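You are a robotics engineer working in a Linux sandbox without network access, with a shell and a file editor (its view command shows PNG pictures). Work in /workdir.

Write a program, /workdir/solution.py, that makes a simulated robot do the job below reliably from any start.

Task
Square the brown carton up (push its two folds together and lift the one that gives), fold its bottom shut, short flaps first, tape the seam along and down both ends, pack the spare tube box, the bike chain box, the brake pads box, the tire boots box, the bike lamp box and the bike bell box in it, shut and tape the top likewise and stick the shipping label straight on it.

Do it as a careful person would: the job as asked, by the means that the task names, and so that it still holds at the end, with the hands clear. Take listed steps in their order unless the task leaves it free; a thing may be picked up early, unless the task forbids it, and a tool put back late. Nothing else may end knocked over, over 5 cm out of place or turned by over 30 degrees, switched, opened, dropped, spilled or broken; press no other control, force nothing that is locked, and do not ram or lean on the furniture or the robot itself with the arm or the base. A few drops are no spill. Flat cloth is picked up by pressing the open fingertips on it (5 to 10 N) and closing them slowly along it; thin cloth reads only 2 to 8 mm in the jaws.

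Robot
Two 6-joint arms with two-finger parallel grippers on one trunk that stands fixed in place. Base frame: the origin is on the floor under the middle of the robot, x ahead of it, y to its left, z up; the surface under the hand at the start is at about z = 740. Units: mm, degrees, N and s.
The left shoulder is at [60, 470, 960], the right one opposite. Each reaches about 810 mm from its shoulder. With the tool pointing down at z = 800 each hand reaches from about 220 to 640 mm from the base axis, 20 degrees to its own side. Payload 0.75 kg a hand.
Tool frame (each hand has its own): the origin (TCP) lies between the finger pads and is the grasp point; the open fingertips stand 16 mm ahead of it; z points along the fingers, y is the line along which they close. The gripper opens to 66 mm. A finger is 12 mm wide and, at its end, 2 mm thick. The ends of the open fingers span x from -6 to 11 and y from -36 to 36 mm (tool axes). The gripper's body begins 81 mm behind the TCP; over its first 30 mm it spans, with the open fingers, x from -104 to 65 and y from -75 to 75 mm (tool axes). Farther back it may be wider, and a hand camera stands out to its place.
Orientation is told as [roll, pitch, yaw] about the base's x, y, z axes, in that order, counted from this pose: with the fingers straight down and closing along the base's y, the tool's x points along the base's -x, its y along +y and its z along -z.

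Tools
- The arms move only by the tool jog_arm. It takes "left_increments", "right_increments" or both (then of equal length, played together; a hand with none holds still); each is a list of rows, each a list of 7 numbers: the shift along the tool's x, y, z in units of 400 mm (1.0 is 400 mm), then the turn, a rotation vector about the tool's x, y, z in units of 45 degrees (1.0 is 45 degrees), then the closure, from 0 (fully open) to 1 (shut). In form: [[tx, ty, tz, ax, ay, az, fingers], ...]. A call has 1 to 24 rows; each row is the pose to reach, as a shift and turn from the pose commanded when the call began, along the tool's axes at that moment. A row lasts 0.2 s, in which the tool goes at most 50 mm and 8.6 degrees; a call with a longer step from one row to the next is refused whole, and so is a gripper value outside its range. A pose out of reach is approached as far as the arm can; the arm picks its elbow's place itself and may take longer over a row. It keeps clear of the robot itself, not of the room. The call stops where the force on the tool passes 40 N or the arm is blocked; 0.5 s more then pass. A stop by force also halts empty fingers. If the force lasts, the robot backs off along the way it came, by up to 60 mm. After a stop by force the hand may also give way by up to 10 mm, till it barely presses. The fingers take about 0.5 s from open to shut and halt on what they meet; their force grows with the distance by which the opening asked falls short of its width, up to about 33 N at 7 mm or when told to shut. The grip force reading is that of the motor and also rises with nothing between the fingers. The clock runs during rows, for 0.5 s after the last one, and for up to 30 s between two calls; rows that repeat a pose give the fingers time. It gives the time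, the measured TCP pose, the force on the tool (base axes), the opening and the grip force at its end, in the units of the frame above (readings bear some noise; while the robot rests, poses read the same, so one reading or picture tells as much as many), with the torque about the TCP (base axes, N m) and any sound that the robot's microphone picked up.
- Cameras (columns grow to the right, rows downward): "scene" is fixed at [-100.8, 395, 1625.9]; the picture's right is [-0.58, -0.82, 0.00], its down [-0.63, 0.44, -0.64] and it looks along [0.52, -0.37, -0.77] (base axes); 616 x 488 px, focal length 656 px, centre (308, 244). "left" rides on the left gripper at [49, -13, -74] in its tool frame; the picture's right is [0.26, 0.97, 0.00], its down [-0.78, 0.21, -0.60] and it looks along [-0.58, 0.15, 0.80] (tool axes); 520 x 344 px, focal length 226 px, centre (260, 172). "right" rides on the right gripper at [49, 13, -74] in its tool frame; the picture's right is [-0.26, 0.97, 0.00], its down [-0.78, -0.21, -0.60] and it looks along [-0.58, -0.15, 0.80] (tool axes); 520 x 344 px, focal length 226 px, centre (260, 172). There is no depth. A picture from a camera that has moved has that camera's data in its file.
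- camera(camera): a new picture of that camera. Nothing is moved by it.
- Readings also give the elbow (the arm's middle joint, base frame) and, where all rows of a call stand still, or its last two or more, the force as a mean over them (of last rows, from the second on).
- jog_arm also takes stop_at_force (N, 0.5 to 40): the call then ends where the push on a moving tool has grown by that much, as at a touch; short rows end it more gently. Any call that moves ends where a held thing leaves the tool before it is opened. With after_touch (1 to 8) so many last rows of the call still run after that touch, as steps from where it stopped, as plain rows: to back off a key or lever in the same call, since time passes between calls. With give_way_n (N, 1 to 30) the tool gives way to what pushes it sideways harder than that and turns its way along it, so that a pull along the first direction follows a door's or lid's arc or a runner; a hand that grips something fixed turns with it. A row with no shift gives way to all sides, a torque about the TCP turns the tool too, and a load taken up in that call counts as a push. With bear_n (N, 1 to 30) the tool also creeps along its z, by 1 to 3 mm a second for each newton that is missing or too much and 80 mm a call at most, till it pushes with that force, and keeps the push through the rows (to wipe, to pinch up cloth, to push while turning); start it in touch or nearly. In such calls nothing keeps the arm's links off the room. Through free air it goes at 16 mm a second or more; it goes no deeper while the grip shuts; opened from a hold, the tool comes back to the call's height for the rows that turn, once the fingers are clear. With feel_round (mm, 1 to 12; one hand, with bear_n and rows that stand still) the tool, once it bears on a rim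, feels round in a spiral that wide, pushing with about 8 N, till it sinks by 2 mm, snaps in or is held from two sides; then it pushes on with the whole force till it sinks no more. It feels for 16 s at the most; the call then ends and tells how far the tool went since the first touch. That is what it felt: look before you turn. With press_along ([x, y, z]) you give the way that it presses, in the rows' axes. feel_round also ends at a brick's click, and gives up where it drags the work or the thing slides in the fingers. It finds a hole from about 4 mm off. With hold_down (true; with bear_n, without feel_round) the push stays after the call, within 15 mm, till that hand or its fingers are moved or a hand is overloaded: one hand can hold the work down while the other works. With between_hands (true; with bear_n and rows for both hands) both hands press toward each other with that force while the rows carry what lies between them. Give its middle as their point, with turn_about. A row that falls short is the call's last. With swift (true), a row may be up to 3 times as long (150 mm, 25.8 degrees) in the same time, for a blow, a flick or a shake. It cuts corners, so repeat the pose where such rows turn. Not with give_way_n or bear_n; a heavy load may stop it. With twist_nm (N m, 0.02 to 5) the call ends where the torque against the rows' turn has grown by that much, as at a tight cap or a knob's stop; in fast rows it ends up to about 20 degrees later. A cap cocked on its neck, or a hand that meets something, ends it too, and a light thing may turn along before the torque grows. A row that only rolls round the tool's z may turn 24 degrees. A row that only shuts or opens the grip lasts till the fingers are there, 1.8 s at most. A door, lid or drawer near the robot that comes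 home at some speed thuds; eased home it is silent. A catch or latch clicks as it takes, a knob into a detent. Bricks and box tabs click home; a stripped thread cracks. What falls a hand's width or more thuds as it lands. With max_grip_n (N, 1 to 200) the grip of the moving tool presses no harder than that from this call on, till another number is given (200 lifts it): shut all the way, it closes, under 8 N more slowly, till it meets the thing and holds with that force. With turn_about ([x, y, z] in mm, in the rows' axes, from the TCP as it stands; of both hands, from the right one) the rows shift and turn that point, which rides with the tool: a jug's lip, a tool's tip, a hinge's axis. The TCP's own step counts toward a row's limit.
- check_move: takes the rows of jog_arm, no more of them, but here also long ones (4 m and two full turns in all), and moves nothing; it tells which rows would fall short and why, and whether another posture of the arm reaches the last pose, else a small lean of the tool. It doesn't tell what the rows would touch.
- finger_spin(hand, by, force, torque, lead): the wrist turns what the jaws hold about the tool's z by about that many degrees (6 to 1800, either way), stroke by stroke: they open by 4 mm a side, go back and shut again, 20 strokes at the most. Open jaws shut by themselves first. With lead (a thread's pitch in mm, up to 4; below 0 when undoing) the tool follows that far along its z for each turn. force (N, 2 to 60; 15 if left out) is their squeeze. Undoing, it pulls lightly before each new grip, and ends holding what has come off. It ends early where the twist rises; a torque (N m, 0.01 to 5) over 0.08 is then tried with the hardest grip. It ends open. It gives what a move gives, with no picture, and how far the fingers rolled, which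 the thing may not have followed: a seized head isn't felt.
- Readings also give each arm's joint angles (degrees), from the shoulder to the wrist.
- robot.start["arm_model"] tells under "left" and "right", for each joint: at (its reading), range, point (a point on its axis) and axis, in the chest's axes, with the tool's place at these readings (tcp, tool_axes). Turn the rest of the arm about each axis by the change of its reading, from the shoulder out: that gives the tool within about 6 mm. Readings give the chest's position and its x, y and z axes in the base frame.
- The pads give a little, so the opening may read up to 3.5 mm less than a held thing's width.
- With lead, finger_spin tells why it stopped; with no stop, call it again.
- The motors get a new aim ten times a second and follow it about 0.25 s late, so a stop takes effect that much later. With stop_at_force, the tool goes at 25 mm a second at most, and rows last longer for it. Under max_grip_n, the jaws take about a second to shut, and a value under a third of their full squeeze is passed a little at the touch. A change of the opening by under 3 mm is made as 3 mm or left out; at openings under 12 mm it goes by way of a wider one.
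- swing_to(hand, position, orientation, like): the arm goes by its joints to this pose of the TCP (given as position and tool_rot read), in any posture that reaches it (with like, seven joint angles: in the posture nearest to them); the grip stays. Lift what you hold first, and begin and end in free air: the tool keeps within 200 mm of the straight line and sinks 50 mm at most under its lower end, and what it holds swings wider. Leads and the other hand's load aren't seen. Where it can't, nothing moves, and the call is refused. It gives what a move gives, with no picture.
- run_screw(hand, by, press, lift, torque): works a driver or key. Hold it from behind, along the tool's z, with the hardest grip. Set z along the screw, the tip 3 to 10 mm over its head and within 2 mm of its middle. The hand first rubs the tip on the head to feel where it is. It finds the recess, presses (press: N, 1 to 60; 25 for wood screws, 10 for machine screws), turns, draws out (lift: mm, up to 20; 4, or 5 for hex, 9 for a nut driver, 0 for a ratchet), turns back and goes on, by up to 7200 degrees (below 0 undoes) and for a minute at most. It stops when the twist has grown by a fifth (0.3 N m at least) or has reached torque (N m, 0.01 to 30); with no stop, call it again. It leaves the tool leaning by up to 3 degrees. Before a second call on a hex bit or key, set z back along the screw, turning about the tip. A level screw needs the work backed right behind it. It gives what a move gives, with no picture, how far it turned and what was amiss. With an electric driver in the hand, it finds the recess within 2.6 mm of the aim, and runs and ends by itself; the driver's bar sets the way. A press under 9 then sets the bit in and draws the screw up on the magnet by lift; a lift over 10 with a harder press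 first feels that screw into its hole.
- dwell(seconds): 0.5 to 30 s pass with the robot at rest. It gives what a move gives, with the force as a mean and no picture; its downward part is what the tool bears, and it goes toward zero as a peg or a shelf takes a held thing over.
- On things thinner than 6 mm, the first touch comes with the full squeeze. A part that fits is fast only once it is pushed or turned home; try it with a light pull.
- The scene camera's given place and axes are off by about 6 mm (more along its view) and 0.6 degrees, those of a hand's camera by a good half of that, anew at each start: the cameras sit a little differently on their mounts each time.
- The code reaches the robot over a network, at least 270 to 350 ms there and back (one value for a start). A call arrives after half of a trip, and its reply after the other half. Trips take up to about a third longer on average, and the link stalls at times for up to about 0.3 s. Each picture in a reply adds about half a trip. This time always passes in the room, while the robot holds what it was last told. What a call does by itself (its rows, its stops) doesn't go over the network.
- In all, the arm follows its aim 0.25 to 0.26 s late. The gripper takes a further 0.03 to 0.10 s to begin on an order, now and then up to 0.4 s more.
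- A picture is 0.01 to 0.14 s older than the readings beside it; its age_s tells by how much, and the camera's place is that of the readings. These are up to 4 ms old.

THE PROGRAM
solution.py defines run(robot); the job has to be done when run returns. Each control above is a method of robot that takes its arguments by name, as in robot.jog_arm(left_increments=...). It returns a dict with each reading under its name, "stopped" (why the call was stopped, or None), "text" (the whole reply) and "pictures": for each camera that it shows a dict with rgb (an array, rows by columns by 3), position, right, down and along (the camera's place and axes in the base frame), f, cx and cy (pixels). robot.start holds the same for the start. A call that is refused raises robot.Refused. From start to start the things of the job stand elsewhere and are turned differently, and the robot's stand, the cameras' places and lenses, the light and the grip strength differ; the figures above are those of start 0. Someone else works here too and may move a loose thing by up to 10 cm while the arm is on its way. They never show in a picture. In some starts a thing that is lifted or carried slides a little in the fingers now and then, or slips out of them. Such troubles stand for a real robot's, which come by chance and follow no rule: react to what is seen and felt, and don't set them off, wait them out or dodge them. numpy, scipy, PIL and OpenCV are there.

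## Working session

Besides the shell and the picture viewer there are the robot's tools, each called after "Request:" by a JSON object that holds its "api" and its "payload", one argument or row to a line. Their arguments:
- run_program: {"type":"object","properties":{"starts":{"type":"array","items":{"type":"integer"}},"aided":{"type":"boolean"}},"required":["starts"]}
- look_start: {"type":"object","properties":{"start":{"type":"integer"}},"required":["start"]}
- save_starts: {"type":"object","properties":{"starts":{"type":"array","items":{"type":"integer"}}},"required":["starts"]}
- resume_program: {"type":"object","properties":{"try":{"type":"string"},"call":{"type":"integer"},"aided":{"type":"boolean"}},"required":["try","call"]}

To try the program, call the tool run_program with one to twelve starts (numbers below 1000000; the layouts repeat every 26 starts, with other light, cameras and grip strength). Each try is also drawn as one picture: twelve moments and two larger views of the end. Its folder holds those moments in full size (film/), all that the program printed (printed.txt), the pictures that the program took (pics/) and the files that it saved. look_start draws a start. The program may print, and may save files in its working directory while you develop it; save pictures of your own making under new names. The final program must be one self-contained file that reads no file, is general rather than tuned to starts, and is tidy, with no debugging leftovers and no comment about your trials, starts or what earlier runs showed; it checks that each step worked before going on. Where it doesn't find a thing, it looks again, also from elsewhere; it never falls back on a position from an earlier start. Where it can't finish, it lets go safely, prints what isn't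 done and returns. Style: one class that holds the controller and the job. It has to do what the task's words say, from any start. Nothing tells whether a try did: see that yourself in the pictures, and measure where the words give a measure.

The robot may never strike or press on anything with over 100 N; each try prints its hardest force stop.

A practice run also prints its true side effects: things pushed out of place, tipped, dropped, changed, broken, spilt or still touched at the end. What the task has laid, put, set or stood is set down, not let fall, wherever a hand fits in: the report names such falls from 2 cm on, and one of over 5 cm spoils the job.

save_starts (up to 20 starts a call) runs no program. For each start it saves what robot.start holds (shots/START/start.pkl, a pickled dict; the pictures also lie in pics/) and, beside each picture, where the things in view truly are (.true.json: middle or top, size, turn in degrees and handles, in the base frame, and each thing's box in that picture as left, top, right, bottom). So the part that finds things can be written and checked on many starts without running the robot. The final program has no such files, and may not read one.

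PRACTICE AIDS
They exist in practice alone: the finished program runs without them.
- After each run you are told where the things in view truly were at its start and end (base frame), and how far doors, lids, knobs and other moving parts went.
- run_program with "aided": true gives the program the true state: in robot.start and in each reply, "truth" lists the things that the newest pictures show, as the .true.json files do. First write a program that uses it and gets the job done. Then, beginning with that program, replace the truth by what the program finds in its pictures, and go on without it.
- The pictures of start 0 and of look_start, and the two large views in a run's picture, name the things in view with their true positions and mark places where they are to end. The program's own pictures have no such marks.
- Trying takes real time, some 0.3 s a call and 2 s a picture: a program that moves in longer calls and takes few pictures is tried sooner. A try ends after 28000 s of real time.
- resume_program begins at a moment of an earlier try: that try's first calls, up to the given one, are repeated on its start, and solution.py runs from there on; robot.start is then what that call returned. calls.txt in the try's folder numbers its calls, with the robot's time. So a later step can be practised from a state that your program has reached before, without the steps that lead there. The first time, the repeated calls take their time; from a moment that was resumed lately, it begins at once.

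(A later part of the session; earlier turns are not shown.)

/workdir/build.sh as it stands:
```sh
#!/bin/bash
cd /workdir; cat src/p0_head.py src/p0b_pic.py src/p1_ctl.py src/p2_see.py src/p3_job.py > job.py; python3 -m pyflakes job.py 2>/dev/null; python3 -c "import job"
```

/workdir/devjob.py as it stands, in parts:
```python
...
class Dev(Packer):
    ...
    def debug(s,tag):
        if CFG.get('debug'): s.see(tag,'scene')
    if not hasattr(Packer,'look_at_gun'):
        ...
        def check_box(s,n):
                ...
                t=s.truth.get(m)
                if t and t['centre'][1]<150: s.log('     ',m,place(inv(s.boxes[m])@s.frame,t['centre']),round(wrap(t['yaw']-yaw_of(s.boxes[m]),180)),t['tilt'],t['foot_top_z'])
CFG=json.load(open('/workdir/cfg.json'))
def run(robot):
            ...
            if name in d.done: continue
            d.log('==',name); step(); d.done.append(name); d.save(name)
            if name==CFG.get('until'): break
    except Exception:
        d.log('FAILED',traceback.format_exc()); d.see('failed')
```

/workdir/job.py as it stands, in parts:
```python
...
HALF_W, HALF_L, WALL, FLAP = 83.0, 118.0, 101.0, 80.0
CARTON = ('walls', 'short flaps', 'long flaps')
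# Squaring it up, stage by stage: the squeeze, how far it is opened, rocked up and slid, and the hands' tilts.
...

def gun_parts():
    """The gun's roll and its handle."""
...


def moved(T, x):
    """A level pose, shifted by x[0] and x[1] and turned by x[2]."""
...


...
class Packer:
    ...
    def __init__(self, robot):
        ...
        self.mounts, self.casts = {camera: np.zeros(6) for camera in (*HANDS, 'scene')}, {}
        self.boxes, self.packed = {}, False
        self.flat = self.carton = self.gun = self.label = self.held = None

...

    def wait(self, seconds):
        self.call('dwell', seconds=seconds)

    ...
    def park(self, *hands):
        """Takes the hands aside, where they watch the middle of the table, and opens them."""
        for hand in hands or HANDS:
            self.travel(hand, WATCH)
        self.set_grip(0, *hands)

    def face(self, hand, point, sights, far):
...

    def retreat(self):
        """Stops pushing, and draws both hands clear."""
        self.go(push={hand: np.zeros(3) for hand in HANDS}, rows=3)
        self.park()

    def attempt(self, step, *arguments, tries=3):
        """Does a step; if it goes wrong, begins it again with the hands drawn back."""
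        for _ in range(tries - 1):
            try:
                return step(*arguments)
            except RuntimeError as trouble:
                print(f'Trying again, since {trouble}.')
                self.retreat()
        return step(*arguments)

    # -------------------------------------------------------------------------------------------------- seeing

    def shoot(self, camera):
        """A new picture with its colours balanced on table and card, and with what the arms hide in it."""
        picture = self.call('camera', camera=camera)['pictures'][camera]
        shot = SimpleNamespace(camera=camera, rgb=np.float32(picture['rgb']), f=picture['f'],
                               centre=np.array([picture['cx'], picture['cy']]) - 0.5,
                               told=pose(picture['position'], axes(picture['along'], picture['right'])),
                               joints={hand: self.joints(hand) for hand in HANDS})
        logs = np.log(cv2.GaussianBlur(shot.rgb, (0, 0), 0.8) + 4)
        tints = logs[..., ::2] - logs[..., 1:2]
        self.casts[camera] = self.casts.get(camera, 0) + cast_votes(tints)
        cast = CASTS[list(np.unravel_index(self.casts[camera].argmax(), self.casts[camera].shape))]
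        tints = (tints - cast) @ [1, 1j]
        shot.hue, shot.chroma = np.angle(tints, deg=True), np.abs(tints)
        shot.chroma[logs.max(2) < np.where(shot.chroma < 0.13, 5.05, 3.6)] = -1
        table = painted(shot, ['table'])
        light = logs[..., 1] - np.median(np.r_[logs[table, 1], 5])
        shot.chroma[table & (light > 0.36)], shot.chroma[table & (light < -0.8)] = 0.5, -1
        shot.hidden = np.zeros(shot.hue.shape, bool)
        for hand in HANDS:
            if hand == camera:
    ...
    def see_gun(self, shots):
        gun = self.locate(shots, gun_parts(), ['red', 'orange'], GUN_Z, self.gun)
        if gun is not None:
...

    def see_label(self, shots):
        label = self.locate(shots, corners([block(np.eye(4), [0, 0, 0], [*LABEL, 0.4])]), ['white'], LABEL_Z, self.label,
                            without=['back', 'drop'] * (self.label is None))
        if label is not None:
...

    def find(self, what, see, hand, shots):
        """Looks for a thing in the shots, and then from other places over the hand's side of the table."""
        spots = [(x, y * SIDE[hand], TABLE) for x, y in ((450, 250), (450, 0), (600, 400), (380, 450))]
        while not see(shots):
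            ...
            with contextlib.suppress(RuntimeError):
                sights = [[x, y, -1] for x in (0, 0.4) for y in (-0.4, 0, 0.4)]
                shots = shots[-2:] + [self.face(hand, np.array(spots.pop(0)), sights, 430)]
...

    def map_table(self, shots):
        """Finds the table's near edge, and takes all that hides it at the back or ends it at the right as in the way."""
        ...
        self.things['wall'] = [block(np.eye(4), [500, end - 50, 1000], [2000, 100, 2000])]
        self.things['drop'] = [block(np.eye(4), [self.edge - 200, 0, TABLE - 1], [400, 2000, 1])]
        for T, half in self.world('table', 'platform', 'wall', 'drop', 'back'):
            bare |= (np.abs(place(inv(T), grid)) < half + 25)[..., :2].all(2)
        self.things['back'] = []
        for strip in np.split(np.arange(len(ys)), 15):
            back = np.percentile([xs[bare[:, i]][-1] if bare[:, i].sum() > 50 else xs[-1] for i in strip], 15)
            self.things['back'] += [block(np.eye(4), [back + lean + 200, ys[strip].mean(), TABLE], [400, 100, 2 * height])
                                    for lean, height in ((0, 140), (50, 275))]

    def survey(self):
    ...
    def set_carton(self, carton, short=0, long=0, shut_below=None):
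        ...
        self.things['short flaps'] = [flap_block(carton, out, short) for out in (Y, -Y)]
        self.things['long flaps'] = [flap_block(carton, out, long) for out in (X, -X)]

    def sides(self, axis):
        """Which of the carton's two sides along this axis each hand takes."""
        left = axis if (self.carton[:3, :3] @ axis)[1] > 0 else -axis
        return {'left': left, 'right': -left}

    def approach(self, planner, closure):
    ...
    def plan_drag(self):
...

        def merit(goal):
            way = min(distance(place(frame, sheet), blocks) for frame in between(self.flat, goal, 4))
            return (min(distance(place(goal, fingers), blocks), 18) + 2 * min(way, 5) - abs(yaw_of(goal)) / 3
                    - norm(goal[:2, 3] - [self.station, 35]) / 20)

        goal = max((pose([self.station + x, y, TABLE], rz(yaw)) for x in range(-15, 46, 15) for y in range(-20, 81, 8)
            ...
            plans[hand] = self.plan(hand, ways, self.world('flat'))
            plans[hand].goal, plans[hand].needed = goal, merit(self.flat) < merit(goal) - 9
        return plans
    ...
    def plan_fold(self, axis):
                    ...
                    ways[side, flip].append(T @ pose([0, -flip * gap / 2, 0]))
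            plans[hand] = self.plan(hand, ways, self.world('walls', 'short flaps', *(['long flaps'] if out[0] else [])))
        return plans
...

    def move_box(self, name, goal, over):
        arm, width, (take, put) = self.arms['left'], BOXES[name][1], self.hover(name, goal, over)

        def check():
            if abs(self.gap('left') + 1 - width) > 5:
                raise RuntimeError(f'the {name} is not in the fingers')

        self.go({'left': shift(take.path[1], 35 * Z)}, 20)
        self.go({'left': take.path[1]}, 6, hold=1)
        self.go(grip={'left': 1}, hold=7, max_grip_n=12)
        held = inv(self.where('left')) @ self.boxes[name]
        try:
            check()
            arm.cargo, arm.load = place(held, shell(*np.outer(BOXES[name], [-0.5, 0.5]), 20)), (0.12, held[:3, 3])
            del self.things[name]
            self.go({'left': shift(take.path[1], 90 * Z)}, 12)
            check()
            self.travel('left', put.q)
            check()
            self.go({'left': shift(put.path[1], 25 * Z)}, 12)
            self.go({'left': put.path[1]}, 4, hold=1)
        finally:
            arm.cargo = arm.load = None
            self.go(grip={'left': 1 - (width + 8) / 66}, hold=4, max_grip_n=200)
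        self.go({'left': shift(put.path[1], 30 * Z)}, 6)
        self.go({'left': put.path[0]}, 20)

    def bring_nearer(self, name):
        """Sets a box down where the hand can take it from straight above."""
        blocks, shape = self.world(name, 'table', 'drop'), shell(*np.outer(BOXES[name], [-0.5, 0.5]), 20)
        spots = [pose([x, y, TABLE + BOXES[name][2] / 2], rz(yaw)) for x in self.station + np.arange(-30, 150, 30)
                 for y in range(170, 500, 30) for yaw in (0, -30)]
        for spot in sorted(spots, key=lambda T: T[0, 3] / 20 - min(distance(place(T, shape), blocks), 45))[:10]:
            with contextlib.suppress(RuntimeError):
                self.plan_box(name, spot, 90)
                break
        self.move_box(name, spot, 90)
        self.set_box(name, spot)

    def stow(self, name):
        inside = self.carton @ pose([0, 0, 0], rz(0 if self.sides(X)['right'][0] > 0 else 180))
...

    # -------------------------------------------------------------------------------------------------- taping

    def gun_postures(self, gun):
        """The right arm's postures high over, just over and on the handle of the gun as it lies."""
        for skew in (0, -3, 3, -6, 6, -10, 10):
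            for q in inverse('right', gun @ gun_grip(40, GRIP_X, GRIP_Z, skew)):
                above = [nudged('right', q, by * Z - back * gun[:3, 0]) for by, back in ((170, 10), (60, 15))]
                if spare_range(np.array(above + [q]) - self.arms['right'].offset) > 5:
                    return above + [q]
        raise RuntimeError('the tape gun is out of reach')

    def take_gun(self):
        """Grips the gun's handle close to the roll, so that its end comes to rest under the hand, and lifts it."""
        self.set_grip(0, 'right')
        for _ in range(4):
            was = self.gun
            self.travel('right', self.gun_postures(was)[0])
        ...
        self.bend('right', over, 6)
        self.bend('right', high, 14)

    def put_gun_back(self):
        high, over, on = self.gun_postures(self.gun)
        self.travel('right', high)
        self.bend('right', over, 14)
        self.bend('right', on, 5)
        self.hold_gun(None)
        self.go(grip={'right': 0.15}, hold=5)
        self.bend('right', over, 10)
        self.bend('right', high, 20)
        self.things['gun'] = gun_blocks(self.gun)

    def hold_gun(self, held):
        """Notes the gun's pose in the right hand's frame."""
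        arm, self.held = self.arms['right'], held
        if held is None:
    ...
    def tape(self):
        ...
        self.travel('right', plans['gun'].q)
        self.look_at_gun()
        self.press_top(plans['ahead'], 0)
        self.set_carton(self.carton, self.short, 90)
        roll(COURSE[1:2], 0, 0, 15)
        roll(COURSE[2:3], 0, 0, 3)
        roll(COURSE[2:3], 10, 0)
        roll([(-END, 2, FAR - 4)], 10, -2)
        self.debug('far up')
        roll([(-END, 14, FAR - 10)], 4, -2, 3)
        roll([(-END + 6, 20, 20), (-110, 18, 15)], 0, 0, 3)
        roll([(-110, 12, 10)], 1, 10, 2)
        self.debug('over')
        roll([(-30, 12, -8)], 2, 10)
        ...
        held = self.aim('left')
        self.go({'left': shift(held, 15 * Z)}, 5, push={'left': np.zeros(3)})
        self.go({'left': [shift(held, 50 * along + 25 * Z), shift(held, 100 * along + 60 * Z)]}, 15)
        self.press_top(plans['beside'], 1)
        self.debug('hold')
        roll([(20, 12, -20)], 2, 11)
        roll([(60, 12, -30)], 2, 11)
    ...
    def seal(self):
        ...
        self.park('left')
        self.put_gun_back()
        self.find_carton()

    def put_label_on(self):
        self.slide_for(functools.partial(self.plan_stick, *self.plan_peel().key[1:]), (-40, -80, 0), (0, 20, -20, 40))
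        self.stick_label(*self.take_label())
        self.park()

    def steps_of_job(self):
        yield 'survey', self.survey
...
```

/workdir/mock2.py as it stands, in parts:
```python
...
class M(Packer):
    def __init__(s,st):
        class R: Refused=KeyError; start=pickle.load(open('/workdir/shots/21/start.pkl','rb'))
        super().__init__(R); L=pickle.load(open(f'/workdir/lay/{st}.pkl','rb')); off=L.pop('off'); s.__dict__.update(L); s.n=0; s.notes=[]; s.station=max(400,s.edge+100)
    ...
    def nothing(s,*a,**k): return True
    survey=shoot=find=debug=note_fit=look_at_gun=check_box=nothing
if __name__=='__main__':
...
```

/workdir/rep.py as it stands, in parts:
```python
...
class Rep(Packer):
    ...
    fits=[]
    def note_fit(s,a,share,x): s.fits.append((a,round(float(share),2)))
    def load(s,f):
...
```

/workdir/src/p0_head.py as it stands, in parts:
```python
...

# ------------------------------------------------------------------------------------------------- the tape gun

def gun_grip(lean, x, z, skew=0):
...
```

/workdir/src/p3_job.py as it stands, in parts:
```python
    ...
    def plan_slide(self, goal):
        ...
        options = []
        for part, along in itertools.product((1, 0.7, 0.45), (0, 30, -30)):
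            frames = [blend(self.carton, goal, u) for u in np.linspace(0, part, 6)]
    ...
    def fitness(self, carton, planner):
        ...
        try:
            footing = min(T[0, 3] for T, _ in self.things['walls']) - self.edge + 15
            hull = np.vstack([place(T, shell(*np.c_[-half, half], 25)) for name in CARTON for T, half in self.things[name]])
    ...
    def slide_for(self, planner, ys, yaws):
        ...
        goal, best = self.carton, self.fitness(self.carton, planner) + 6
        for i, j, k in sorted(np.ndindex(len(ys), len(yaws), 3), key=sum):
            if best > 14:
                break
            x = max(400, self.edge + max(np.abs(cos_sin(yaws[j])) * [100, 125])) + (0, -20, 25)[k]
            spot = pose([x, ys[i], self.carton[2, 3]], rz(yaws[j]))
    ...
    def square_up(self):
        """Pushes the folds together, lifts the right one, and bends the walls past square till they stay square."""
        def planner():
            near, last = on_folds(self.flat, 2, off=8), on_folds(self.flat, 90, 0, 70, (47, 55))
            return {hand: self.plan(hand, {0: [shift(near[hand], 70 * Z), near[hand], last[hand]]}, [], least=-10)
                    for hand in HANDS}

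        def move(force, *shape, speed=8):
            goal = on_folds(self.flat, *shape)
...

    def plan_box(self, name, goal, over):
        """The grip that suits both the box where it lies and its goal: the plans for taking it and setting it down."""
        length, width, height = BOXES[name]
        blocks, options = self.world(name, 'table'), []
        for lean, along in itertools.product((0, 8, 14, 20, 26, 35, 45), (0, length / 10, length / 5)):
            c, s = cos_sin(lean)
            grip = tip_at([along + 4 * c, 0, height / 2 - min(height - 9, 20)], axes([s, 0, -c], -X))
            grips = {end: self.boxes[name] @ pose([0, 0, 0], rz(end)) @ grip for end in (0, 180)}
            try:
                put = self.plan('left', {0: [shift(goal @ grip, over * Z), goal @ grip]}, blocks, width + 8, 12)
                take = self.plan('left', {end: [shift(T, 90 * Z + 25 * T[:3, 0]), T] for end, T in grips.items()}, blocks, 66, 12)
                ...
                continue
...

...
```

```bash
cd /workdir && python3 - <<'E'
p='src/p0b_pic.py'; s=open(p).read()
a=s.index('def gun_parts'); b=s.index('def moved')
s=s[:a]+'''def gun_parts(end=-153):
    """The gun's roll, its handle as far as `end`, and the roll's hub."""
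    ring = np.array([rz(angle)[:, 0] for angle in range(0, 360, 15)])
    roll = np.vstack([[35.5, 10, z] + 54.5 * ring for z in (-25, 25)])
    handle = [[x, -16.5 + y * wide, z * high] for x in (end, -25) for y in (1, -1) for z in (1, -1)
              for wide, high in ((11, 13), (8, 16))]
    return [roll, np.array(handle), [35.5, 10, 25] + 36.7 * ring]


'''+s[b:]
open(p,'w').write(s)

p='src/p2_see.py'; s=open(p).read()
s=s.replace("self.locate(shots, gun_parts(), ","self.locate(shots, gun_parts()[:2], ")
s=s.replace("without=['back', 'drop'] * (self.label is None))","without=['drop'] * (self.label is None))")
s=s.replace('''    def see_label(self, shots):''','''    def look_at_gun(self):
        """Notes how the gun sits in the fingers, from that hand's own camera."""
        shot, hand, (roll, handle, hub) = self.shoot('right'), self.where('right'), gun_parts(-75)
        eye, red = self.eye(shot), painted(shot, ['red'])
        shot.hidden[:] = False

        def held(x):
            return pose(x[:3], ry(x[3])) @ HELD

        def scene(x):
            return [(eye, [place(hand @ held(x), part) for part in parts]) for parts in ([roll, handle], [handle], [hub])]

        x, hits = fit([shot] * 3, [red | painted(shot, CARD), red, red], scene, [8, 1, 8, 10], (40, 30, 20, 12, 8, 5, 4))
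        self.note_fit('held', hits.mean(), x)
        if abs(self.gap('right') - 22) > 2.5 or hits.sum() < 0.25 * (len(hits) + 20) or norm(x[:3]) > 13 or abs(x[3]) > 12:
            raise RuntimeError('the tape gun does not sit well in the fingers')
        self.hold_gun(held(x * [1, 0, 1, 1]))

    def see_label(self, shots):''')
s=s.replace("for x, y in ((450, 250), (450, 0), (600, 400), (380, 450))]","for x, y in ((480, 250), (680, 450), (450, 0), (380, 450), (680, 200))]").replace("for x in (0, 0.4) for y in (-0.4, 0, 0.4)]","for x in (0, 0.4, 0.8) for y in (-0.4, 0, 0.4)]")
s=s.replace('''        self.things['drop'] = [block(np.eye(4), [self.edge - 200, 0, TABLE - 1], [400, 2000, 1])]
''','')
s=s.replace('''        self.things['back'] = []
        for strip in np.split(np.arange(len(ys)), 15):
            back = np.percentile([xs[bare[:, i]][-1] if bare[:, i].sum() > 50 else xs[-1] for i in strip], 15)
            self.things['back'] += [block(np.eye(4), [back + lean + 200, ys[strip].mean(), TABLE], [400, 100, 2 * height])
                                    for lean, height in ((0, 140), (50, 275))]
''','''        backs = np.percentile(np.reshape([xs[line][-1] if line.sum() > 50 else xs[-1] for line in bare.T], (15, -1)), 15, 1)
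        self.things['back'] = [block(np.eye(4), [back + lean + 200, y, TABLE], [400, 100, 2 * height])
                               for back, y in zip(backs, ys.reshape(15, -1).mean(1)) for lean, height in ((0, 140), (50, 275))]
        self.things['drop'] = [block(np.eye(4), [x, 0, TABLE - 1], [1000, 3000, 1])
                               for x in (self.edge - 500, np.median(backs) + 500)]
''')
s=s.replace('''    def map_table(self''','''    def confirm_carton(self, free_hand):
        """Makes sure that the carton still stands where it was."""
        was = self.carton
        if not (self.carton_stays() or self.see_carton([self.shoot(free_hand), self.shoot('scene')])
                and alike(was, self.carton, 6, 3)):
            raise RuntimeError('the carton has been moved')

    def map_table(self''')
open(p,'w').write(s)

p='src/p1_ctl.py'; s=open(p).read()
s=s.replace('''where they watch the middle of the table, and opens them."""
        for hand in hands or HANDS:
            self.travel(hand, WATCH)
        self.set_grip(0, *hands)
''','''where they watch the middle of the table, and opens them if they are empty."""
        for hand in hands or HANDS:
            self.travel(hand, WATCH)
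            if self.arms[hand].cargo is None:
                self.set_grip(0, hand)
''')
a=s.index('    def retreat(self)')
s=s[:a]
s=s.replace("self.boxes, self.packed = {}, False","self.boxes, self.packed = {}, {}")
open(p,'w').write(s)

p='src/p3_job.py'; s=open(p).read()
s=s.replace('''        self.things['long flaps'] = [flap_block(carton, out, long) for out in (X, -X)]
''','''        self.things['long flaps'] = [flap_block(carton, out, long) for out in (X, -X)]
        self.things['load'] = [block(self.inside() @ T, [0, 0, 0], BOXES[name]) for name, T in self.packed.items()]

    def inside(self):
        """The carton's frame that the boxes' places are given in."""
        return moved(self.carton, [0, 0, 180 * (self.carton[0, 0] < self.carton[1, 0])])
''')
# drag
s=s.replace('''        def merit(goal):
            way = min(distance(place(frame, sheet), blocks) for frame in between(self.flat, goal, 4))
            return (min(distance(place(goal, fingers), blocks), 18) + 2 * min(way, 5) - abs(yaw_of(goal)) / 3
                    - norm(goal[:2, 3] - [self.station, 35]) / 20)
''','''        def room(flat):
            return min(distance(place(flat, fingers), blocks), 18)

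        def merit(goal):
            way = min(distance(place(frame, sheet), blocks) for frame in between(self.flat, goal, 4))
            return room(goal) + 2 * min(way, 5) - abs(yaw_of(goal)) / 3 - norm(goal[:2, 3] - [self.station, 35]) / 20
''').replace("plans[hand].goal, plans[hand].needed = goal, merit(self.flat) < merit(goal) - 9",
"plans[hand].goal = goal\n            plans[hand].needed = room(self.flat) < min(5, room(goal) - 6) or not alike(self.flat, goal, 30, 12)")
# gun
a=s.index('    def gun_postures(self'); b=s.index('    def take_gun(self')
s=s[:a]+'''    def gun_postures(self, gun):
        """The right arm's postures high over, just over and on the handle of the gun as it lies."""
        blocks, options = self.world('gun', 'table', 'drop'), []
        for skew in range(-15, 16, 3):
            for q in inverse('right', gun @ gun_grip(40, GRIP_X, GRIP_Z, skew))[:1]:
                postures = [nudged('right', q, by * Z - back * gun[:3, 0]) for by, back in ((170, 10), (60, 15))] + [q]
                room = min(distance(place(forward('right', p), hand_shape('right', 56, 0)), blocks) for p in postures)
                if spare_range(np.array(postures) - self.arms['right'].offset) > 5 and room > 2:
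                    options.append((min(room, 12) - abs(skew) / 3, postures))
        if not options:
            raise RuntimeError('the tape gun is out of reach')
        return max(options, key=lambda option: option[0])[1]

'''+s[b:]
s=s.replace("inverse('right', gun @ gun_grip(40, GRIP_X, GRIP_Z, skew))[:1]:","inverse('right', gun @ gun_grip(40, GRIP_X, GRIP_Z, skew)):").replace("options.append((min(room, 12) - abs(skew) / 3, postures))","options.append((min(room, 12) - abs(skew) / 3 - (q[4] < 0) / 2, postures))")
s=s.replace('''        self.bend('right', high, 14)

    def put_gun_back(self):
        high, over, on = self.gun_postures(self.gun)
        self.travel('right', high)
        self.bend('right', over, 14)
        self.bend('right', on, 5)
        self.hold_gun(None)
        self.go(grip={'right': 0.15}, hold=5)
        self.bend('right', over, 10)
        self.bend('right', high, 20)
        self.things['gun'] = gun_blocks(self.gun)
''','''        self.bend('right', high, 14)
        self.look_at_gun()

    def put_gun_back(self):
        high, over, on = self.gun_postures(self.gun)
        if self.gap('right') > 10:
            self.travel('right', high)
            self.bend('right', over, 14)
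            self.bend('right', on, 5)
        self.hold_gun(None)
        self.go(grip={'right': 0.15}, hold=5)
        if self.aim('right')[2, 3] < TABLE + 60:
            self.bend('right', over, 10)
            self.bend('right', high, 20)
        self.things['gun'] = gun_blocks(self.gun)
''')
s=s.replace('''        self.look_at_gun()
        self.press_top(plans['ahead'], 0)
''','''        self.confirm_carton('left')
        self.press_top(plans['ahead'], 0)
''')
s=s.replace('''        roll(COURSE[1:2], 0, 0, 15)
        roll(COURSE[2:3], 0, 0, 3)
        roll(COURSE[2:3], 10, 0)
        roll([(-END, 2, FAR - 4)], 10, -2)
        self.debug('far up')
''','''        self.sounds.clear()
        for force in (10, 11, 13):
            roll(COURSE[1:2], 0, 0, 15)
            self.look_at_gun()
            roll(COURSE[2:3], 0, 0, 3)
            roll(COURSE[2:3], force, 0)
            if self.heard('rip'):
                break
        else:
            raise RuntimeError('the tape does not stick')
        roll([(-END, 2, FAR - 4)], force, -2)
        self.debug('far up')
''')
s=s.replace('''        roll([(-110, 12, 10)], 1, 10, 2)
''','''        self.look_at_gun()
        roll([(-110, 12, 10)], 1, 10, 2)
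''')
s=s.replace('''push={'left': np.zeros(3)})

    # ------------------------------------------------------------------------------------------------ the label''','''push={'left': np.zeros(3)})
        if self.heard('rip') < 15:
            raise RuntimeError('too little tape has run off the roll')

    # ------------------------------------------------------------------------------------------------ the label''')
s=s.replace('''        self.put_gun_back()
        self.find_carton()

''','''        self.put_gun_back()
        self.find_carton()
        if min(self.flaps[2:]) < 78:
            raise RuntimeError('the tape does not hold the flaps down')

''')
# boxes
a=s.index('    def move_box(self'); b=s.index('    def bring_nearer(self')
s=s[:a]+'''    def move_box(self, name, goal, over):
        arm, width, (take, put) = self.arms['left'], BOXES[name][1], self.hover(name, goal, over)

        def check():
            if abs(self.gap('left') + 1 - width) > 5:
                raise RuntimeError(f'the {name} is not in the fingers')

        def set_down(plan):
            if self.gap('left') > 10:
                self.go({'left': shift(plan.path[1], 25 * Z)}, 12)
                self.go({'left': plan.path[1]}, 4, hold=1)
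            arm.cargo = arm.load = None
            self.go(grip={'left': 1 - (width + 8) / 66}, hold=4, max_grip_n=200)
            self.go({'left': shift(self.aim('left'), 30 * Z)}, 6)

        self.go({'left': shift(take.path[1], 35 * Z)}, 20)
        self.go({'left': take.path[1]}, 6, hold=1)
        self.go(grip={'left': 1}, hold=7, max_grip_n=12)
        held = inv(self.where('left')) @ self.boxes[name]
        try:
            check()
            arm.cargo, arm.load = place(held, shell(*np.outer(BOXES[name], [-0.5, 0.5]), 20)), (0.12, held[:3, 3])
            del self.things[name]
            self.go({'left': shift(take.path[1], 90 * Z)}, 12)
            check()
            self.travel('left', put.q)
            self.confirm_carton('right')
            self.debug('carried')
            check()
            set_down(put)
        except RuntimeError:
            if self.gap('left') > 10 and not alike(self.aim('left'), take.path[1], 100, 10):
                self.travel('left', take.q)
            set_down(take)
            self.set_box(name, self.boxes[name])
            raise
        self.go({'left': put.path[0]}, 20)

'''+s[b:]
a=s.index('    def stow(self'); b=s.index('    # -------------------------------------------------------------------------------------------------- taping')
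s=s[:a]+'''    def berth(self, name):
        """Where a box is let go in the carton, and from how far above it comes; at the ends the hand has to lean."""
        (x, y, floor), (_, width, height) = STOWAGE[name], BOXES[name]
        tilt = 25 * np.sign(y)
        c, s = cos_sin(abs(tilt))
        return self.inside() @ pose([x, y, floor + 1.5 + height / 2 * c + width / 2 * s], rx(tilt)), 85 - floor

    def stow(self, name):
        try:
            score = self.plan_box(name, *self.berth(name))[0]
        except RuntimeError:
            score = 0
        if score < 3:
            self.bring_nearer(name)
        self.move_box(name, *self.berth(name))
        self.packed[name] = pose(STOWAGE[name] + BOXES[name][2] / 2 * Z)
        self.set_carton(self.carton, self.short, self.long)
        self.check_box(name)

    def open_up(self):
        self.slide_for(self.plan_splay, (-25, -50, 0), (-55, -48, -62))
        self.splay()

'''+s[b:]
a=s.index('    def steps_of_job(self')
s=s[:a]+'''    def retreat(self):
        """Stops pushing, puts the gun back, and draws both hands clear."""
        self.go(push={hand: np.zeros(3) for hand in HANDS}, rows=3)
        self.park('left')
        if self.held is not None:
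            self.put_gun_back()
        self.park()

    def attempt(self, step, tries=4):
        """Does a step; if it goes wrong, draws back, looks at the carton and begins it again."""
        for _ in range(tries - 1):
            try:
                return step()
            except RuntimeError as trouble:
                self.trouble(trouble)
                self.retreat()
                self.find_carton()
        return step()

    def steps_of_job(self):
        yield 'survey', self.survey
        yield 'room', self.make_room
        yield 'square', self.square_up
        yield 'tip', lambda: (self.carry(lambda: self.plan_tip(-36, WALL / 2), 10), self.find_carton())
        yield 'short1', lambda: self.fold(Y)
        yield 'long1', lambda: self.fold(X)
        yield 'tape1', self.seal
        yield 'over', self.turn_over
        yield 'open', self.open_up
        for name in STOWAGE:
            yield name.split()[1], functools.partial(self.stow, name)
        yield 'short2', lambda: (self.find_carton(), self.fold(Y))
        yield 'long2', lambda: self.fold(X)
        yield 'tape2', self.seal
        yield 'label', self.put_label_on
'''
s=s.replace("self.plan(hand, ways, self.world('walls', 'short flaps', *","self.plan(hand, ways, self.world('walls', 'load', 'short flaps', *")
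open(p,'w').write(s)
p='src/p0_head.py'; s=open(p).read()
s=s.replace("CARTON = ('walls', 'short flaps', 'long flaps')","CARTON = ('walls', 'short flaps', 'long flaps', 'load')"); open(p,'w').write(s)
p='src/p1_ctl.py'; s=open(p).read()
s=s.replace('''    def wait(self''','''    def heard(self, sound):
        return ' '.join(self.sounds).count(sound)

    def wait(self'''); open(p,'w').write(s)
p='devjob.py'; s=open(p).read()
s=s.replace("d.log('==',name); step();","d.log('==',name); d.attempt(step,CFG.get('tries',4));")
s=s.replace("    def note_fit(s,","    def trouble(s,e): s.log('TROUBLE',s.n,str(e)[:150],[f.name for f in traceback.extract_tb(e.__traceback__) if f.filename.endswith('/job.py')][1:5]); s.see('trouble')\n    def note_fit(s,")
s=s.replace("if t and t['centre'][1]<150: s.log('     ',m,place(inv(s.boxes[m])@s.frame,t['centre']),round(wrap(t['yaw']-yaw_of(s.boxes[m]),180))","if t and m in s.packed: B=s.inside()@s.packed[m]; s.log('  in',m,place(inv(B)@s.frame,t['centre']),round(wrap(t['yaw']-yaw_of(B),180))")
s=s.replace("d.log('FAILED',traceback.format_exc()); d.see('failed')","e=sys.exc_info()[1]; d.log('FAILED',d.n,repr(e)[:200],['%s:%d'%(f.name,f.lineno) for f in traceback.extract_tb(e.__traceback__) if f.filename.endswith('/job.py')]); traceback.print_exc(); d.see('failed')")
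s=s.replace("        if CFG.get('debug'): s.see(tag,'scene')","        if tag=='carried': s.see(tag,'left')\n        elif CFG.get('debug'): s.see(tag,'scene')\n        if s.stack().startswith('stick_label'): s.see(tag,'left'); s.see(tag,'right')")
open(p,'w').write(s)
E
./build.sh; sed -i 's/survey=shoot=find=/heard=lambda s,w:20\n    flaps=[90]*4\n    survey=shoot=find=/' mock2.py; (python3 mock2.py 3 7 > v/m1.txt 2>&1 & python3 mock2.py 8 12 > v/m2.txt 2>&1; wait); cat v/m1.txt v/m2.txt | tail -20; cat > t20.py <<'E'
from rep import *
for st in (7,5,8,21):
    F=files('072_start%d'%st,'survey'); s,_=reload(files('072_start%d'%st)[len(F)]); shots=[s.load(f) for f in F[3:]]
    s.label=None; s.things={k:v for k,v in s.things.items() if k in('table','platform','flat')}; s.map_table(shots); s.fits.clear()
    print(st,s.see_label(shots[-5:]),s.label is not None and s.label[:2,3],s.fits)
E
python3 t20.py
```

```text
3 75s 755 calls |room ma 20/19 |square sq 19/19 |tip ca 10/12 |short1 @423,-36,0=4 fo 4/10 |long1 ca 19/19 @418,-105,50=19 fo 19/19 |tape1 ca 19/19 @411,-120,45=19 |over ca 19/19 @448,-35,0=9 ca 9/9 ca 9/10 |open ca 10/17 @425,-25,-54=14 sp 14/19 |chain NEAR 13/19 11/9 |pads 15/9 |tube 20/7 |bell 19/20 |lamp 19/17 |boots 20/20 |short2 ca 9/17 @423,-25,0=19 fo 19/19 |long2 ca 19/19 ca 19/7 @432,-97,56=12 fo 12/19 |tape2 ca 14/19 @411,-120,45=19 |label @411,-120,45=12 (0, 1)
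7 20s 179 calls |room ma 19/15 |square sq 19/19 |tip ca 10/9 |short1 @468,-35,-10=0 fo 0/9 |long1 ca 15/15 @463,-105,50=19 fo 19/19 |tape1 ca 19/19 @448,-135,40=6 FAIL the tape gun is out of reach in ['seal', 'seal', 'take_gun', 'gun_postures']
8 81s 705 calls |room ma 19/19 |square sq 19/19 |tip ca 11/9 |short1 @400,-36,0=4 fo 4/10 |long1 ca 19/19 @400,-105,50=19 fo 19/19 |tape1 @400,-105,50=19 |over ca 19/19 @400,-13,0=11 ca 11/11 ca 7/8 |open ca 19/18 ca 19/19 @380,0,-55=14 sp 14/16 |chain 19/15 |pads 6/9 |tube 19/8 |bell 19/20 |lamp 19/20 |boots 20/20 |short2 ca 10/7 @394,-17,-16=18 fo 19/18 |long2 ca 7/19 @380,-80,50=16 fo 16/19 |tape2 @380,-80,50=19 |label @380,-80,50=19 (-40, -1)
12 77s 735 calls |room ma 19/19 |square sq 19/19 |tip ca 9/15 |short1 @418,-35,-5=4 fo 4/10 |long1 ca 18/19 @413,-105,50=19 fo 19/19 |tape1 @413,-105,50=13 |over ca 18/19 @443,-13,0=12 ca 12/12 ca 9/11 |open ca 10/10 @420,-25,-54=14 sp 14/19 |chain 13/17 |pads 19/9 |tube NEAR 15/7 2/7 |bell 19/20 |lamp 19/19 |boots 19/20 |short2 ca 10/10 @418,-25,0=19 fo 19/19 |long2 ca 19/19 ca 19/8 @427,-97,56=13 fo 13/19 |tape2 ca 15/19 @406,-120,45=19 |label @406,-120,45=13 (0, -1)
7 True [ 740.5 -475.5] [(1, 0.88)]
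5 True [ 557.5 -525.3] [(1, 0.84)]
8 True [ 380.9 -470.8] [(1, 0.9)]
21 True [ 489.7 -500. ] [(1, 0.82)]
```

```bash
cd /workdir && python3 - <<'E'
p='src/p3_job.py'; s=open(p).read()
a=s.index('    def gun_postures(self'); b=s.index('    def take_gun(self')
s=s[:a]+'''    def plan_gun(self):
        """The right arm's postures high over, just over and on the handle of the gun as it lies."""
        blocks, best = self.world('gun', 'table', 'drop'), SimpleNamespace(score=-2, postures=None)
        for skew in sorted(range(-15, 16, 3), key=abs):
            for q in inverse('right', self.gun @ gun_grip(40, GRIP_X, GRIP_Z, skew)):
                if best.score < 16 - abs(skew) / 3:
                    postures = [nudged('right', q, by * Z - back * self.gun[:3, 0]) for by, back in ((170, 10), (60, 15))] + [q]
                    room = min(distance(place(forward('right', p), hand_shape('right', 56, 0)), blocks) for p in postures)
                    score = min(1.5 * room, 16) - abs(skew) / 3
                    if score > best.score and room > 2 and spare_range(np.array(postures) - self.arms['right'].offset) > 5:
                        best = SimpleNamespace(score=score, postures=postures)
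        if best.postures is None:
            raise RuntimeError('the tape gun is out of reach')
        return best

'''+s[b:]
s=s.replace("self.gun_postures(was)[0]","self.plan_gun().postures[0]").replace("self.gun_postures(self.gun)","self.plan_gun().postures")
s=s.replace("self.slide_for(self.plan_tape, (","self.slide_for(lambda: {**self.plan_tape(), 'take': self.plan_gun()}, (")
open(p,'w').write(s)
E
./build.sh; cat > t18.py <<'E'
from mock2 import *
s=M(7); del s.things['flat']; print(s.gun[:2,3],yaw_of(s.gun),s.edge)
for yaw in (35,40,45,48):
  for x in (430,440,450):
    row=[]
    for y in (-135,-120,-105,-90):
      s.set_carton(pose([x,y,921],rz(yaw)),100,52,False); r=['%d'%s.fitness(s.carton,dict)]
      for f in (lambda:min(p.score for p in s.plan_tape().values()),lambda:s.plan_gun().score):
        try: r.append('%d'%f())
        except RuntimeError as e: r.append('-')
      row.append('%10s'%'/'.join(r))
    print(yaw,x,*row)
E
python3 t18.py
```

```text
[ 634.67527945 -300.97472398] -5.326678310757931 368.0
35 430    10/-/-1    10/-/12    10/-/16    10/-/16
35 440     20/-/-     20/-/8    20/-/14    20/-/16
35 450     29/-/-     30/-/0    30/-/12    30/-/16
40 430     2/19/-     2/10/9     2/-/16     2/-/16
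40 440    12/13/-     12/8/0    12/-/12    12/-/16
40 450     22/4/-     22/4/-     22/-/7    22/-/15
45 430    -5/19/-    -5/19/0   -5/19/13    -5/5/16
45 440     4/17/-     4/17/-     4/15/9     4/2/16
45 450     14/6/-     14/6/-     14/5/6    14/-/13
48 430     -9/9/-     -9/9/-    -9/8/11    -9/7/16
48 440      0/-/-      0/-/-      0/-/9     0/-/13
48 450     10/-/-     10/-/-     10/-/6    10/-/13
```

```bash
cd /workdir && python3 - <<'E'
p='src/p3_job.py'; s=open(p).read()
s=s.replace("footing = min(T[0, 3] for T, _ in self.things['walls']) - self.edge + 15","footing = carton[0, 3] - self.edge - max(np.abs(carton[0, :2]) * [70, 85])")
s=s.replace("np.ndindex(len(ys), len(yaws), 3)","np.ndindex(len(ys), len(yaws), 4)").replace("* [100, 125])) + (0, -20, 25)[k]","* [100, 118])) + (0, -12, -24, 20)[k]")
open(p,'w').write(s)
E
./build.sh; python3 mock2.py 7; echo '{"tries":3}' > cfg.json
```

```text
7 43s 394 calls |room ma 19/15 |square sq 19/19 |tip ca 10/9 |short1 @468,-35,-10=0 fo 0/9 |long1 ca 15/17 @458,-105,50=19 fo 19/19 |tape1 ca 19/19 @439,-105,45=9 |over ca 19/19 @488,10,0=6 ca 8/6 ca 8/11 |open ca 19/19 ca 19/10 @452,-25,-55=14 sp 14/19 |chain NEAR FAIL there is no way to move the bike chain box in ['move_box', 'hover', 'hover', 'plan_box']
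```

```bash
cd /workdir && cat > t18.py <<'E'
from mock2 import *
s=M(7); del s.things['flat']; s.set_carton(pose([452,-25,845],rz(-55)),0,-46,True)
for name in ('bike chain box','spare tube box'):
  length,width,height=BOXES[name]; print(s.boxes[name][:2,3],yaw_of(s.boxes[name]))
  for lean in (26,35,45,52,58):
    for along in (length/5,0,-length/5,-length/3):
      c,sn=cos_sin(lean); grip = tip_at([along + 4 * c, 0, height / 2 - min(height - 9, 20)], axes([sn, 0, -c], -X))
      for end in (0,180):
        T=s.boxes[name]@pose([0,0,0],rz(end))@grip; path=dense([shift(T, 90 * Z + 25 * T[:3, 0]), T])
        for q in inverse('left',path[0])[:1]:
            A=trace('left',path,q)
            if A is not None: print(lean,int(along),end,'ease %d'%ease(A),A[0].astype(int),A[-1].astype(int),sorted((round(s.room('left',A[-1],B,66,12)),n) for n,B in s.things.items() if n not in(name,'table'))[:1])
E
python3 t18.py
```

```text
[714.65849769 272.65575946] 29.941382502592685
35 -20 0 ease -10 [ 28  60  38 -32  64  68] [ 26  73  28 -32  61  68] [(16, 'tire boots box')]
35 -33 0 ease -3 [ 29  58  43 -33  62  70] [ 27  69  36 -34  58  71] [(10, 'tire boots box')]
45 0 0 ease -11 [ 28  61  42 -45  58  77] [ 27  73  32 -46  55  77] [(13, 'tire boots box')]
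45 -20 0 ease -2 [ 30  58  48 -47  56  81] [ 28  69  41 -48  53  83] [(7, 'tire boots box')]
45 -33 0 ease 1 [ 31  56  52 -48  56  84] [ 29  67  46 -50  52  86] [(3, 'tire boots box')]
52 20 0 ease -18 [ 28  64  40 -54  55  82] [ 27  77  29 -54  54  82] [(11, 'tire boots box')]
52 0 0 ease -8 [ 29  61  47 -56  55  87] [ 28  72  39 -57  52  89] [(7, 'tire boots box')]
52 -20 0 ease -1 [ 31  58  53 -57  54  91] [ 30  68  46 -60  52  94] [(1, 'tire boots box')]
52 -33 0 ease 1 [ 32  56  56 -58  54  93] [ 31  67  50 -61  51  97] [(-1, 'tire boots box')]
58 20 0 ease -16 [ 29  64  44 -63  54  91] [ 28  76  34 -64  52  92] [(3, 'tire boots box')]
58 0 0 ease -9 [ 30  61  50 -65  54  96] [ 29  72  42 -67  52  98] [(1, 'tire boots box')]
58 -20 0 ease -3 [ 32  59  55 -67  54  99] [ 31  69  48 -69  52 102] [(-2, 'tire boots box')]
58 -33 0 ease 0 [ 33  57  58 -67  55 101] [ 32  68  52 -70  52 105] [(-4, 'tire boots box')]
[713.54493892 388.39008113] 2.6654611046449075
26 21 0 ease 0 [ 8 53 47 -6 53 13] [ 8 67 34 -5 52 13] [(32, 'bike chain box')]
26 0 0 ease 15 [ 9 47 58 -6 48 15] [ 8 60 49 -6 44 15] [(38, 'bike chain box')]
26 -21 0 ease 25 [ 9 43 67 -7 44 16] [ 9 55 59 -7 39 16] [(47, 'bike chain box')]
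26 -35 0 ease 31 [ 9 40 72 -8 42 17] [ 9 52 65 -8 36 17] [(44, 'tire boots box')]
35 21 0 ease 16 [  9  47  62 -11  36  19] [  8  59  53 -12  32  19] [(32, 'bike chain box')]
35 0 0 ease 22 [  9  43  70 -13  32  21] [  9  55  63 -14  27  22] [(35, 'brake pads box')]
35 -21 0 ease 18 [ 10  39  77 -15  29  24] [  9  51  71 -17  23  26] [(35, 'brake pads box')]
35 -35 0 ease 16 [ 10  37  82 -16  27  25] [ 10  48  76 -20  21  29] [(35, 'brake pads box')]
45 21 0 ease 10 [  9  44  73 -27  19  35] [  9  56  66 -33  15  41] [(19, 'brake pads box')]
45 0 0 ease 7 [ 10  41  80 -33  16  42] [  9  52  74 -45  12  53] [(16, 'brake pads box')]
45 -21 0 ease 5 [ 10  37  87 -42  14  50] [ 10  49  81 -61  10  69] [(16, 'brake pads box')]
45 -35 0 ease 4 [ 11  35  91 -48  13  57] [ 10  47  85 -73   9  82] [(16, 'brake pads box')]
52 21 0 ease 4 [ 10  44  79 -63  11  71] [  9  55  72 -86   9  94] [(8, 'brake pads box')]
52 0 0 ease 5 [ 10  41  85 -80  10  88] [  10   52   79 -107   10  115] [(3, 'brake pads box')]
52 -21 0 ease 6 [ 11  38  92 -96  11 105] [  10   49   86 -122   12  131] [(3, 'brake pads box')]
52 -35 0 ease 6 [  11   36   95 -105   11  114] [  11   47   90 -129   14  138] [(3, 'brake pads box')]
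58 21 0 ease 7 [  10   44   82 -114   12  121] [  10   55   76 -130   14  138] [(0, 'brake pads box')]
58 0 0 ease 9 [  11   41   89 -125   14  133] [  10   52   83 -138   17  147] [(-3, 'brake pads box')]
58 -21 0 ease 11 [  11   39   95 -132   16  141] [  11   50   89 -144   20  153] [(-8, 'brake pads box')]
58 -35 0 ease 13 [  12   37   98 -135   18  145] [  11   48   93 -146   22  156] [(-8, 'brake pads box')]
```

```bash
cd /workdir && python3 - <<'E'
import pickle
print([j['range'] for j in pickle.load(open('shots/21/start.pkl','rb'))['arm_model']['left']['joints']] if 'joints' in pickle.load(open('shots/21/start.pkl','rb'))['arm_model']['left'] else pickle.load(open('shots/21/start.pkl','rb'))['arm_model']['left'])
p='src/p3_job.py'; s=open(p).read()
a=s.index('    def plan_box(self'); b=s.index('    def hover(self')
s=s[:a]+'''    def plan_box(self, name, goal, over):
        """The grip that suits both the box where it lies and its goal: the plans for taking it and setting it down.

        A box that is hard to reach is taken askew; it turns into line as the fingers shut.
        """
        length, width, height = BOXES[name]
        blocks, options = self.world(name, 'table', 'drop'), []
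        for skews, lean, along in itertools.product(([0], [-12, 12]), (0, 8, 14, 20, 26, 35, 45), (0, 0.1, 0.2, -0.2)):
            if any(skews) and max([0] + [option[0] for option in options]) > 4:
                break
            c, s = cos_sin(lean)
            grip = tip_at([along * length + 4 * c, 0, height / 2 - min(height - 9, 20)], axes([s, 0, -c], -X))
            grips = {(end, skew): moved(self.boxes[name], [0, 0, end]) @ turn(grip, rz(skew), grip[:3, 3])
                     for end in (0, 180) for skew in skews}
            with contextlib.suppress(RuntimeError):
                take = self.plan('left', {key: [shift(T, 90 * Z + 25 * T[:3, 0]), T] for key, T in grips.items()}, blocks, 66, 12)
                put = self.plan('left', {0: [shift(goal @ grip, over * Z), goal @ grip]}, blocks, width + 8, 12)
                options.append((min(put.score, take.score) - abs(along) * length / 4 - max(skews) / 4, take, put))
        if not options:
            raise RuntimeError(f'there is no way to move the {name}')
        return max(options, key=lambda option: option[0])

'''+s[b:]
open(p,'w').write(s)
E
./build.sh; (python3 mock2.py 7 > v/m1.txt 2>&1 & python3 mock2.py 12 > v/m2.txt 2>&1; wait); cat v/m1.txt v/m2.txt | sed 's/|room.*|open//'
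```

```text
{'at': [27.38, 7.84, 0.0, 80.14, 0.11, 92.95, 27.23], 'range': [[-175.0, 175.0], [-104.0, 70.0], [0.0, 0.0], [2.0, 178.0], [-175.0, 175.0], [-105.0, 126.0], [-175.0, 175.0]], 'point': [[60.0, 470.0, -48.1], [60.0, 470.0, 0.0], [60.0, 470.0, 0.0], [148.7, 424.1, 289.1], [326.2, 332.1, 296.1], [414.9, 286.2, 299.7], [413.3, 286.8, 194.9]], 'axis': [[0.0, 0.0, -1.0], [0.4599, 0.888, 0.0], [0.0, 0.0, 0.0], [0.4599, 0.888, 0.0], [-0.8874, 0.4596, -0.0353], [0.46, 0.8879, -0.002], [0.0154, -0.0057, 0.9999]], 'slides': [False, False, False, False, False, False, False], 'tcp': [411.9, 287.3, 99.9], 'tool_axes': [[-0.9999, 0.0019, 0.0146], [0.002, 1.0, 0.0057], [-0.0146, 0.0057, -0.9999]]}
7 67s 511 calls  ca 19/19 ca 19/10 @452,-25,-55=14 sp 14/19 |chain NEAR 3/-1 -1/-1 |pads 19/7 |tube NEAR 14/12 14/1 |bell 19/20 |lamp 19/7 |boots 20/19 |short2 FAIL the hands find no grip to slide the carton in ['approach', 'approach', '<lambda>', 'plan_slide']
12 82s 750 calls  ca 19/18 ca 19/19 @414,-25,-55=14 sp 14/19 |chain 13/17 |pads 13/19 |tube NEAR 15/7 2/7 |bell 19/20 |lamp 19/20 |boots 19/20 |short2 ca 14/7 @416,-25,-16=19 fo 19/19 |long2 ca 13/19 ca 19/10 @415,-105,56=14 fo 14/19 |tape2 ca 17/19 @401,-120,45=16 |label @401,-120,45=15 (0, -1)
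```

```bash
cd /workdir && cat > t18.py <<'E'
from mock2 import *
s=M(7); del s.things['flat']
def put(name):
    length,width,height=BOXES[name]; goal,over=s.berth(name); ways={}
    for lean,along in itertools.product((0,8,14,20),(0,.1,.2)):
        c,sn=cos_sin(lean); grip = tip_at([along*length + 4 * c, 0, height / 2 - min(height - 9, 20)], axes([sn, 0, -c], -X))
        ways[lean,along]=[shift(goal @ grip, over * Z), goal @ grip]
    return s.plan('left',ways,s.world(name,'table','drop'),width+8,12).score
for yaw in (-40,-48,-55,-62):
  for x in (440,455):
    row=[]
    for y in (-25,0,25,50):
      s.set_carton(pose([x,y,845],rz(yaw)),0,0,True); r=['%d'%s.fitness(s.carton,dict)]
      for i,f in enumerate((lambda:min(p.score for p in s.plan_splay().values()),lambda:put('bike chain box'),lambda:put('brake pads box'),lambda:put('spare tube box'),lambda:min(p.score for p in s.plan_carry([s.carton,moved(s.carton,[0,0,20])],Y,40).values()))):
        if i==1: s.set_carton(s.carton,0,-46)
        try: r.append('%d'%f())
        except RuntimeError as e: r.append('-')
      row.append('%20s'%'/'.join(r))
    print(yaw,x,*row)
E
python3 t18.py
```

```text
-40 440       17/-/0/8/-1/19     17/-/15/10/11/19     17/-/15/10/19/19     17/-/15/10/19/19
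-40 455        32/-/-/-/-/19       32/-/4/10/8/19     32/-/15/10/17/19     32/-/15/10/19/19
-48 440       8/10/0/4/-1/10     8/11/15/10/11/12      8/7/15/10/19/16      8/3/15/10/19/19
-48 455         23/8/-/-/-/4         23/4/9/9/9/8      23/0/15/10/17/9     23/-/15/10/19/12
-55 440        2/15/0/-/-1/-      2/16/15/10/11/-      2/17/15/10/19/0      2/18/15/10/19/3
-55 455        17/12/-/-/-/-       17/17/12/9/9/-     17/18/15/10/17/-     17/15/15/10/19/-
-62 440        -3/8/0/-/-1/-     -3/19/15/10/11/-     -3/19/15/10/19/-     -3/19/15/10/19/-
-62 455         11/5/0/-/-/-       11/13/13/8/8/-     11/19/15/10/17/-     11/19/15/10/19/-
```

```bash
cd /workdir && python3 - <<'E'
p='src/p3_job.py'; s=open(p).read()
s=s.replace("itertools.product((1, 0.7, 0.45), (0, 30, -30))","itertools.product((1, 0.7, 0.45), (0, 30, -30, 55, -55))")
s=s.replace('''        self.slide_for(self.plan_splay, (-25, -50, 0), (-55, -48, -62))
''','''        def planner():
            ways = {name: {0: [self.berth(name)[0] @ box_grip(name, 8, 0)]} for name in list(STOWAGE)[:3]}
            return {**self.plan_splay(), **{name: self.plan('left', way, []) for name, way in ways.items()}}

        self.slide_for(planner, (0, 25, -25, 50), (-52, -46, -58))
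''')
s=s.replace('''            c, s = cos_sin(lean)
            grip = tip_at([along * length + 4 * c, 0, height / 2 - min(height - 9, 20)], axes([s, 0, -c], -X))
''','''            grip = box_grip(name, lean, along * length)
''').replace('''        length, width, height = BOXES[name]
        blocks, options''','''        length, width, _ = BOXES[name]
        blocks, options''')
open(p,'w').write(s)
p='src/p0_head.py'; s=open(p).read()
s=s.replace('''# ------------------------------------------------------------------------------------------------- the tape gun
''','''def box_grip(name, lean, along):
    """The hand across a box, in the box's frame: leaning along it, and that far from its middle."""
    (c, s), height = cos_sin(lean), BOXES[name][2]
    return tip_at([along + 4 * c, 0, height / 2 - min(height - 9, 20)], axes([s, 0, -c], -X))


# ------------------------------------------------------------------------------------------------- the tape gun
'''); open(p,'w').write(s)
E
./build.sh; (python3 mock2.py 7 3 21 > v/m1.txt 2>&1 & python3 mock2.py 12 8 5 > v/m2.txt 2>&1; wait); cat v/m1.txt v/m2.txt | sed 's/|room.*|open//'
```

```text
Traceback (most recent call last):
  File "/workdir/mock2.py", line 30, in <module>
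    for name,step in s.steps_of_job(): s.notes.append('|'+name); step()
                                                                 ~~~~^^
  File "/workdir/job.py", line 1735, in put_label_on
    self.slide_for(functools.partial(self.plan_stick, *self.plan_peel().key[1:]), (-40, -80, 0), (0, 20, -20, 40))
                                                       ~~~~~~~~~~~~~~^^
  File "/workdir/job.py", line 1653, in plan_peel
    ahead, ways = label[:3, 0], {}
                  ~~~~~^^^^^^^
TypeError: 'NoneType' object is not subscriptable
12 75s 714 calls  ca 15/17 @410,25,-52=15 sp 15/19 |chain 13/17 |pads 14/19 |tube NEAR 15/7 11/8 |bell 11/12 |lamp 20/20 |boots 20/20 |short2 ca 17/18 @418,-25,0=19 fo 19/19 |long2 ca 18/10 @415,-105,56=14 fo 14/19 |tape2 ca 17/19 @401,-120,45=16 |label @401,-120,45=15 (0, -1)
8 81s 710 calls  ca 19/12 @400,25,-52=14 sp 14/19 |chain 19/15 |pads 6/9 |tube 19/8 |bell 19/20 |lamp 19/20 |boots 20/20 |short2 ca 18/8 @400,-25,0=19 fo 19/19 |long2 ca 11/19 @388,-80,50=14 fo 14/19 |tape2 @388,-80,50=12 |label @388,-80,50=19 (-40, -1)
5 84s 714 calls  ca 19/12 @400,25,-52=14 sp 14/19 |chain 19/15 |pads 11/9 |tube 16/8 |bell 19/20 |lamp 19/20 |boots NEAR 19/19 0/0 |short2 ca 18/8 @400,-25,0=19 fo 19/19 |long2 ca 18/8 @400,-105,56=18 fo 18/19 |tape2 @400,-105,56=12 |label @400,-105,56=15 (0, -1)
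```

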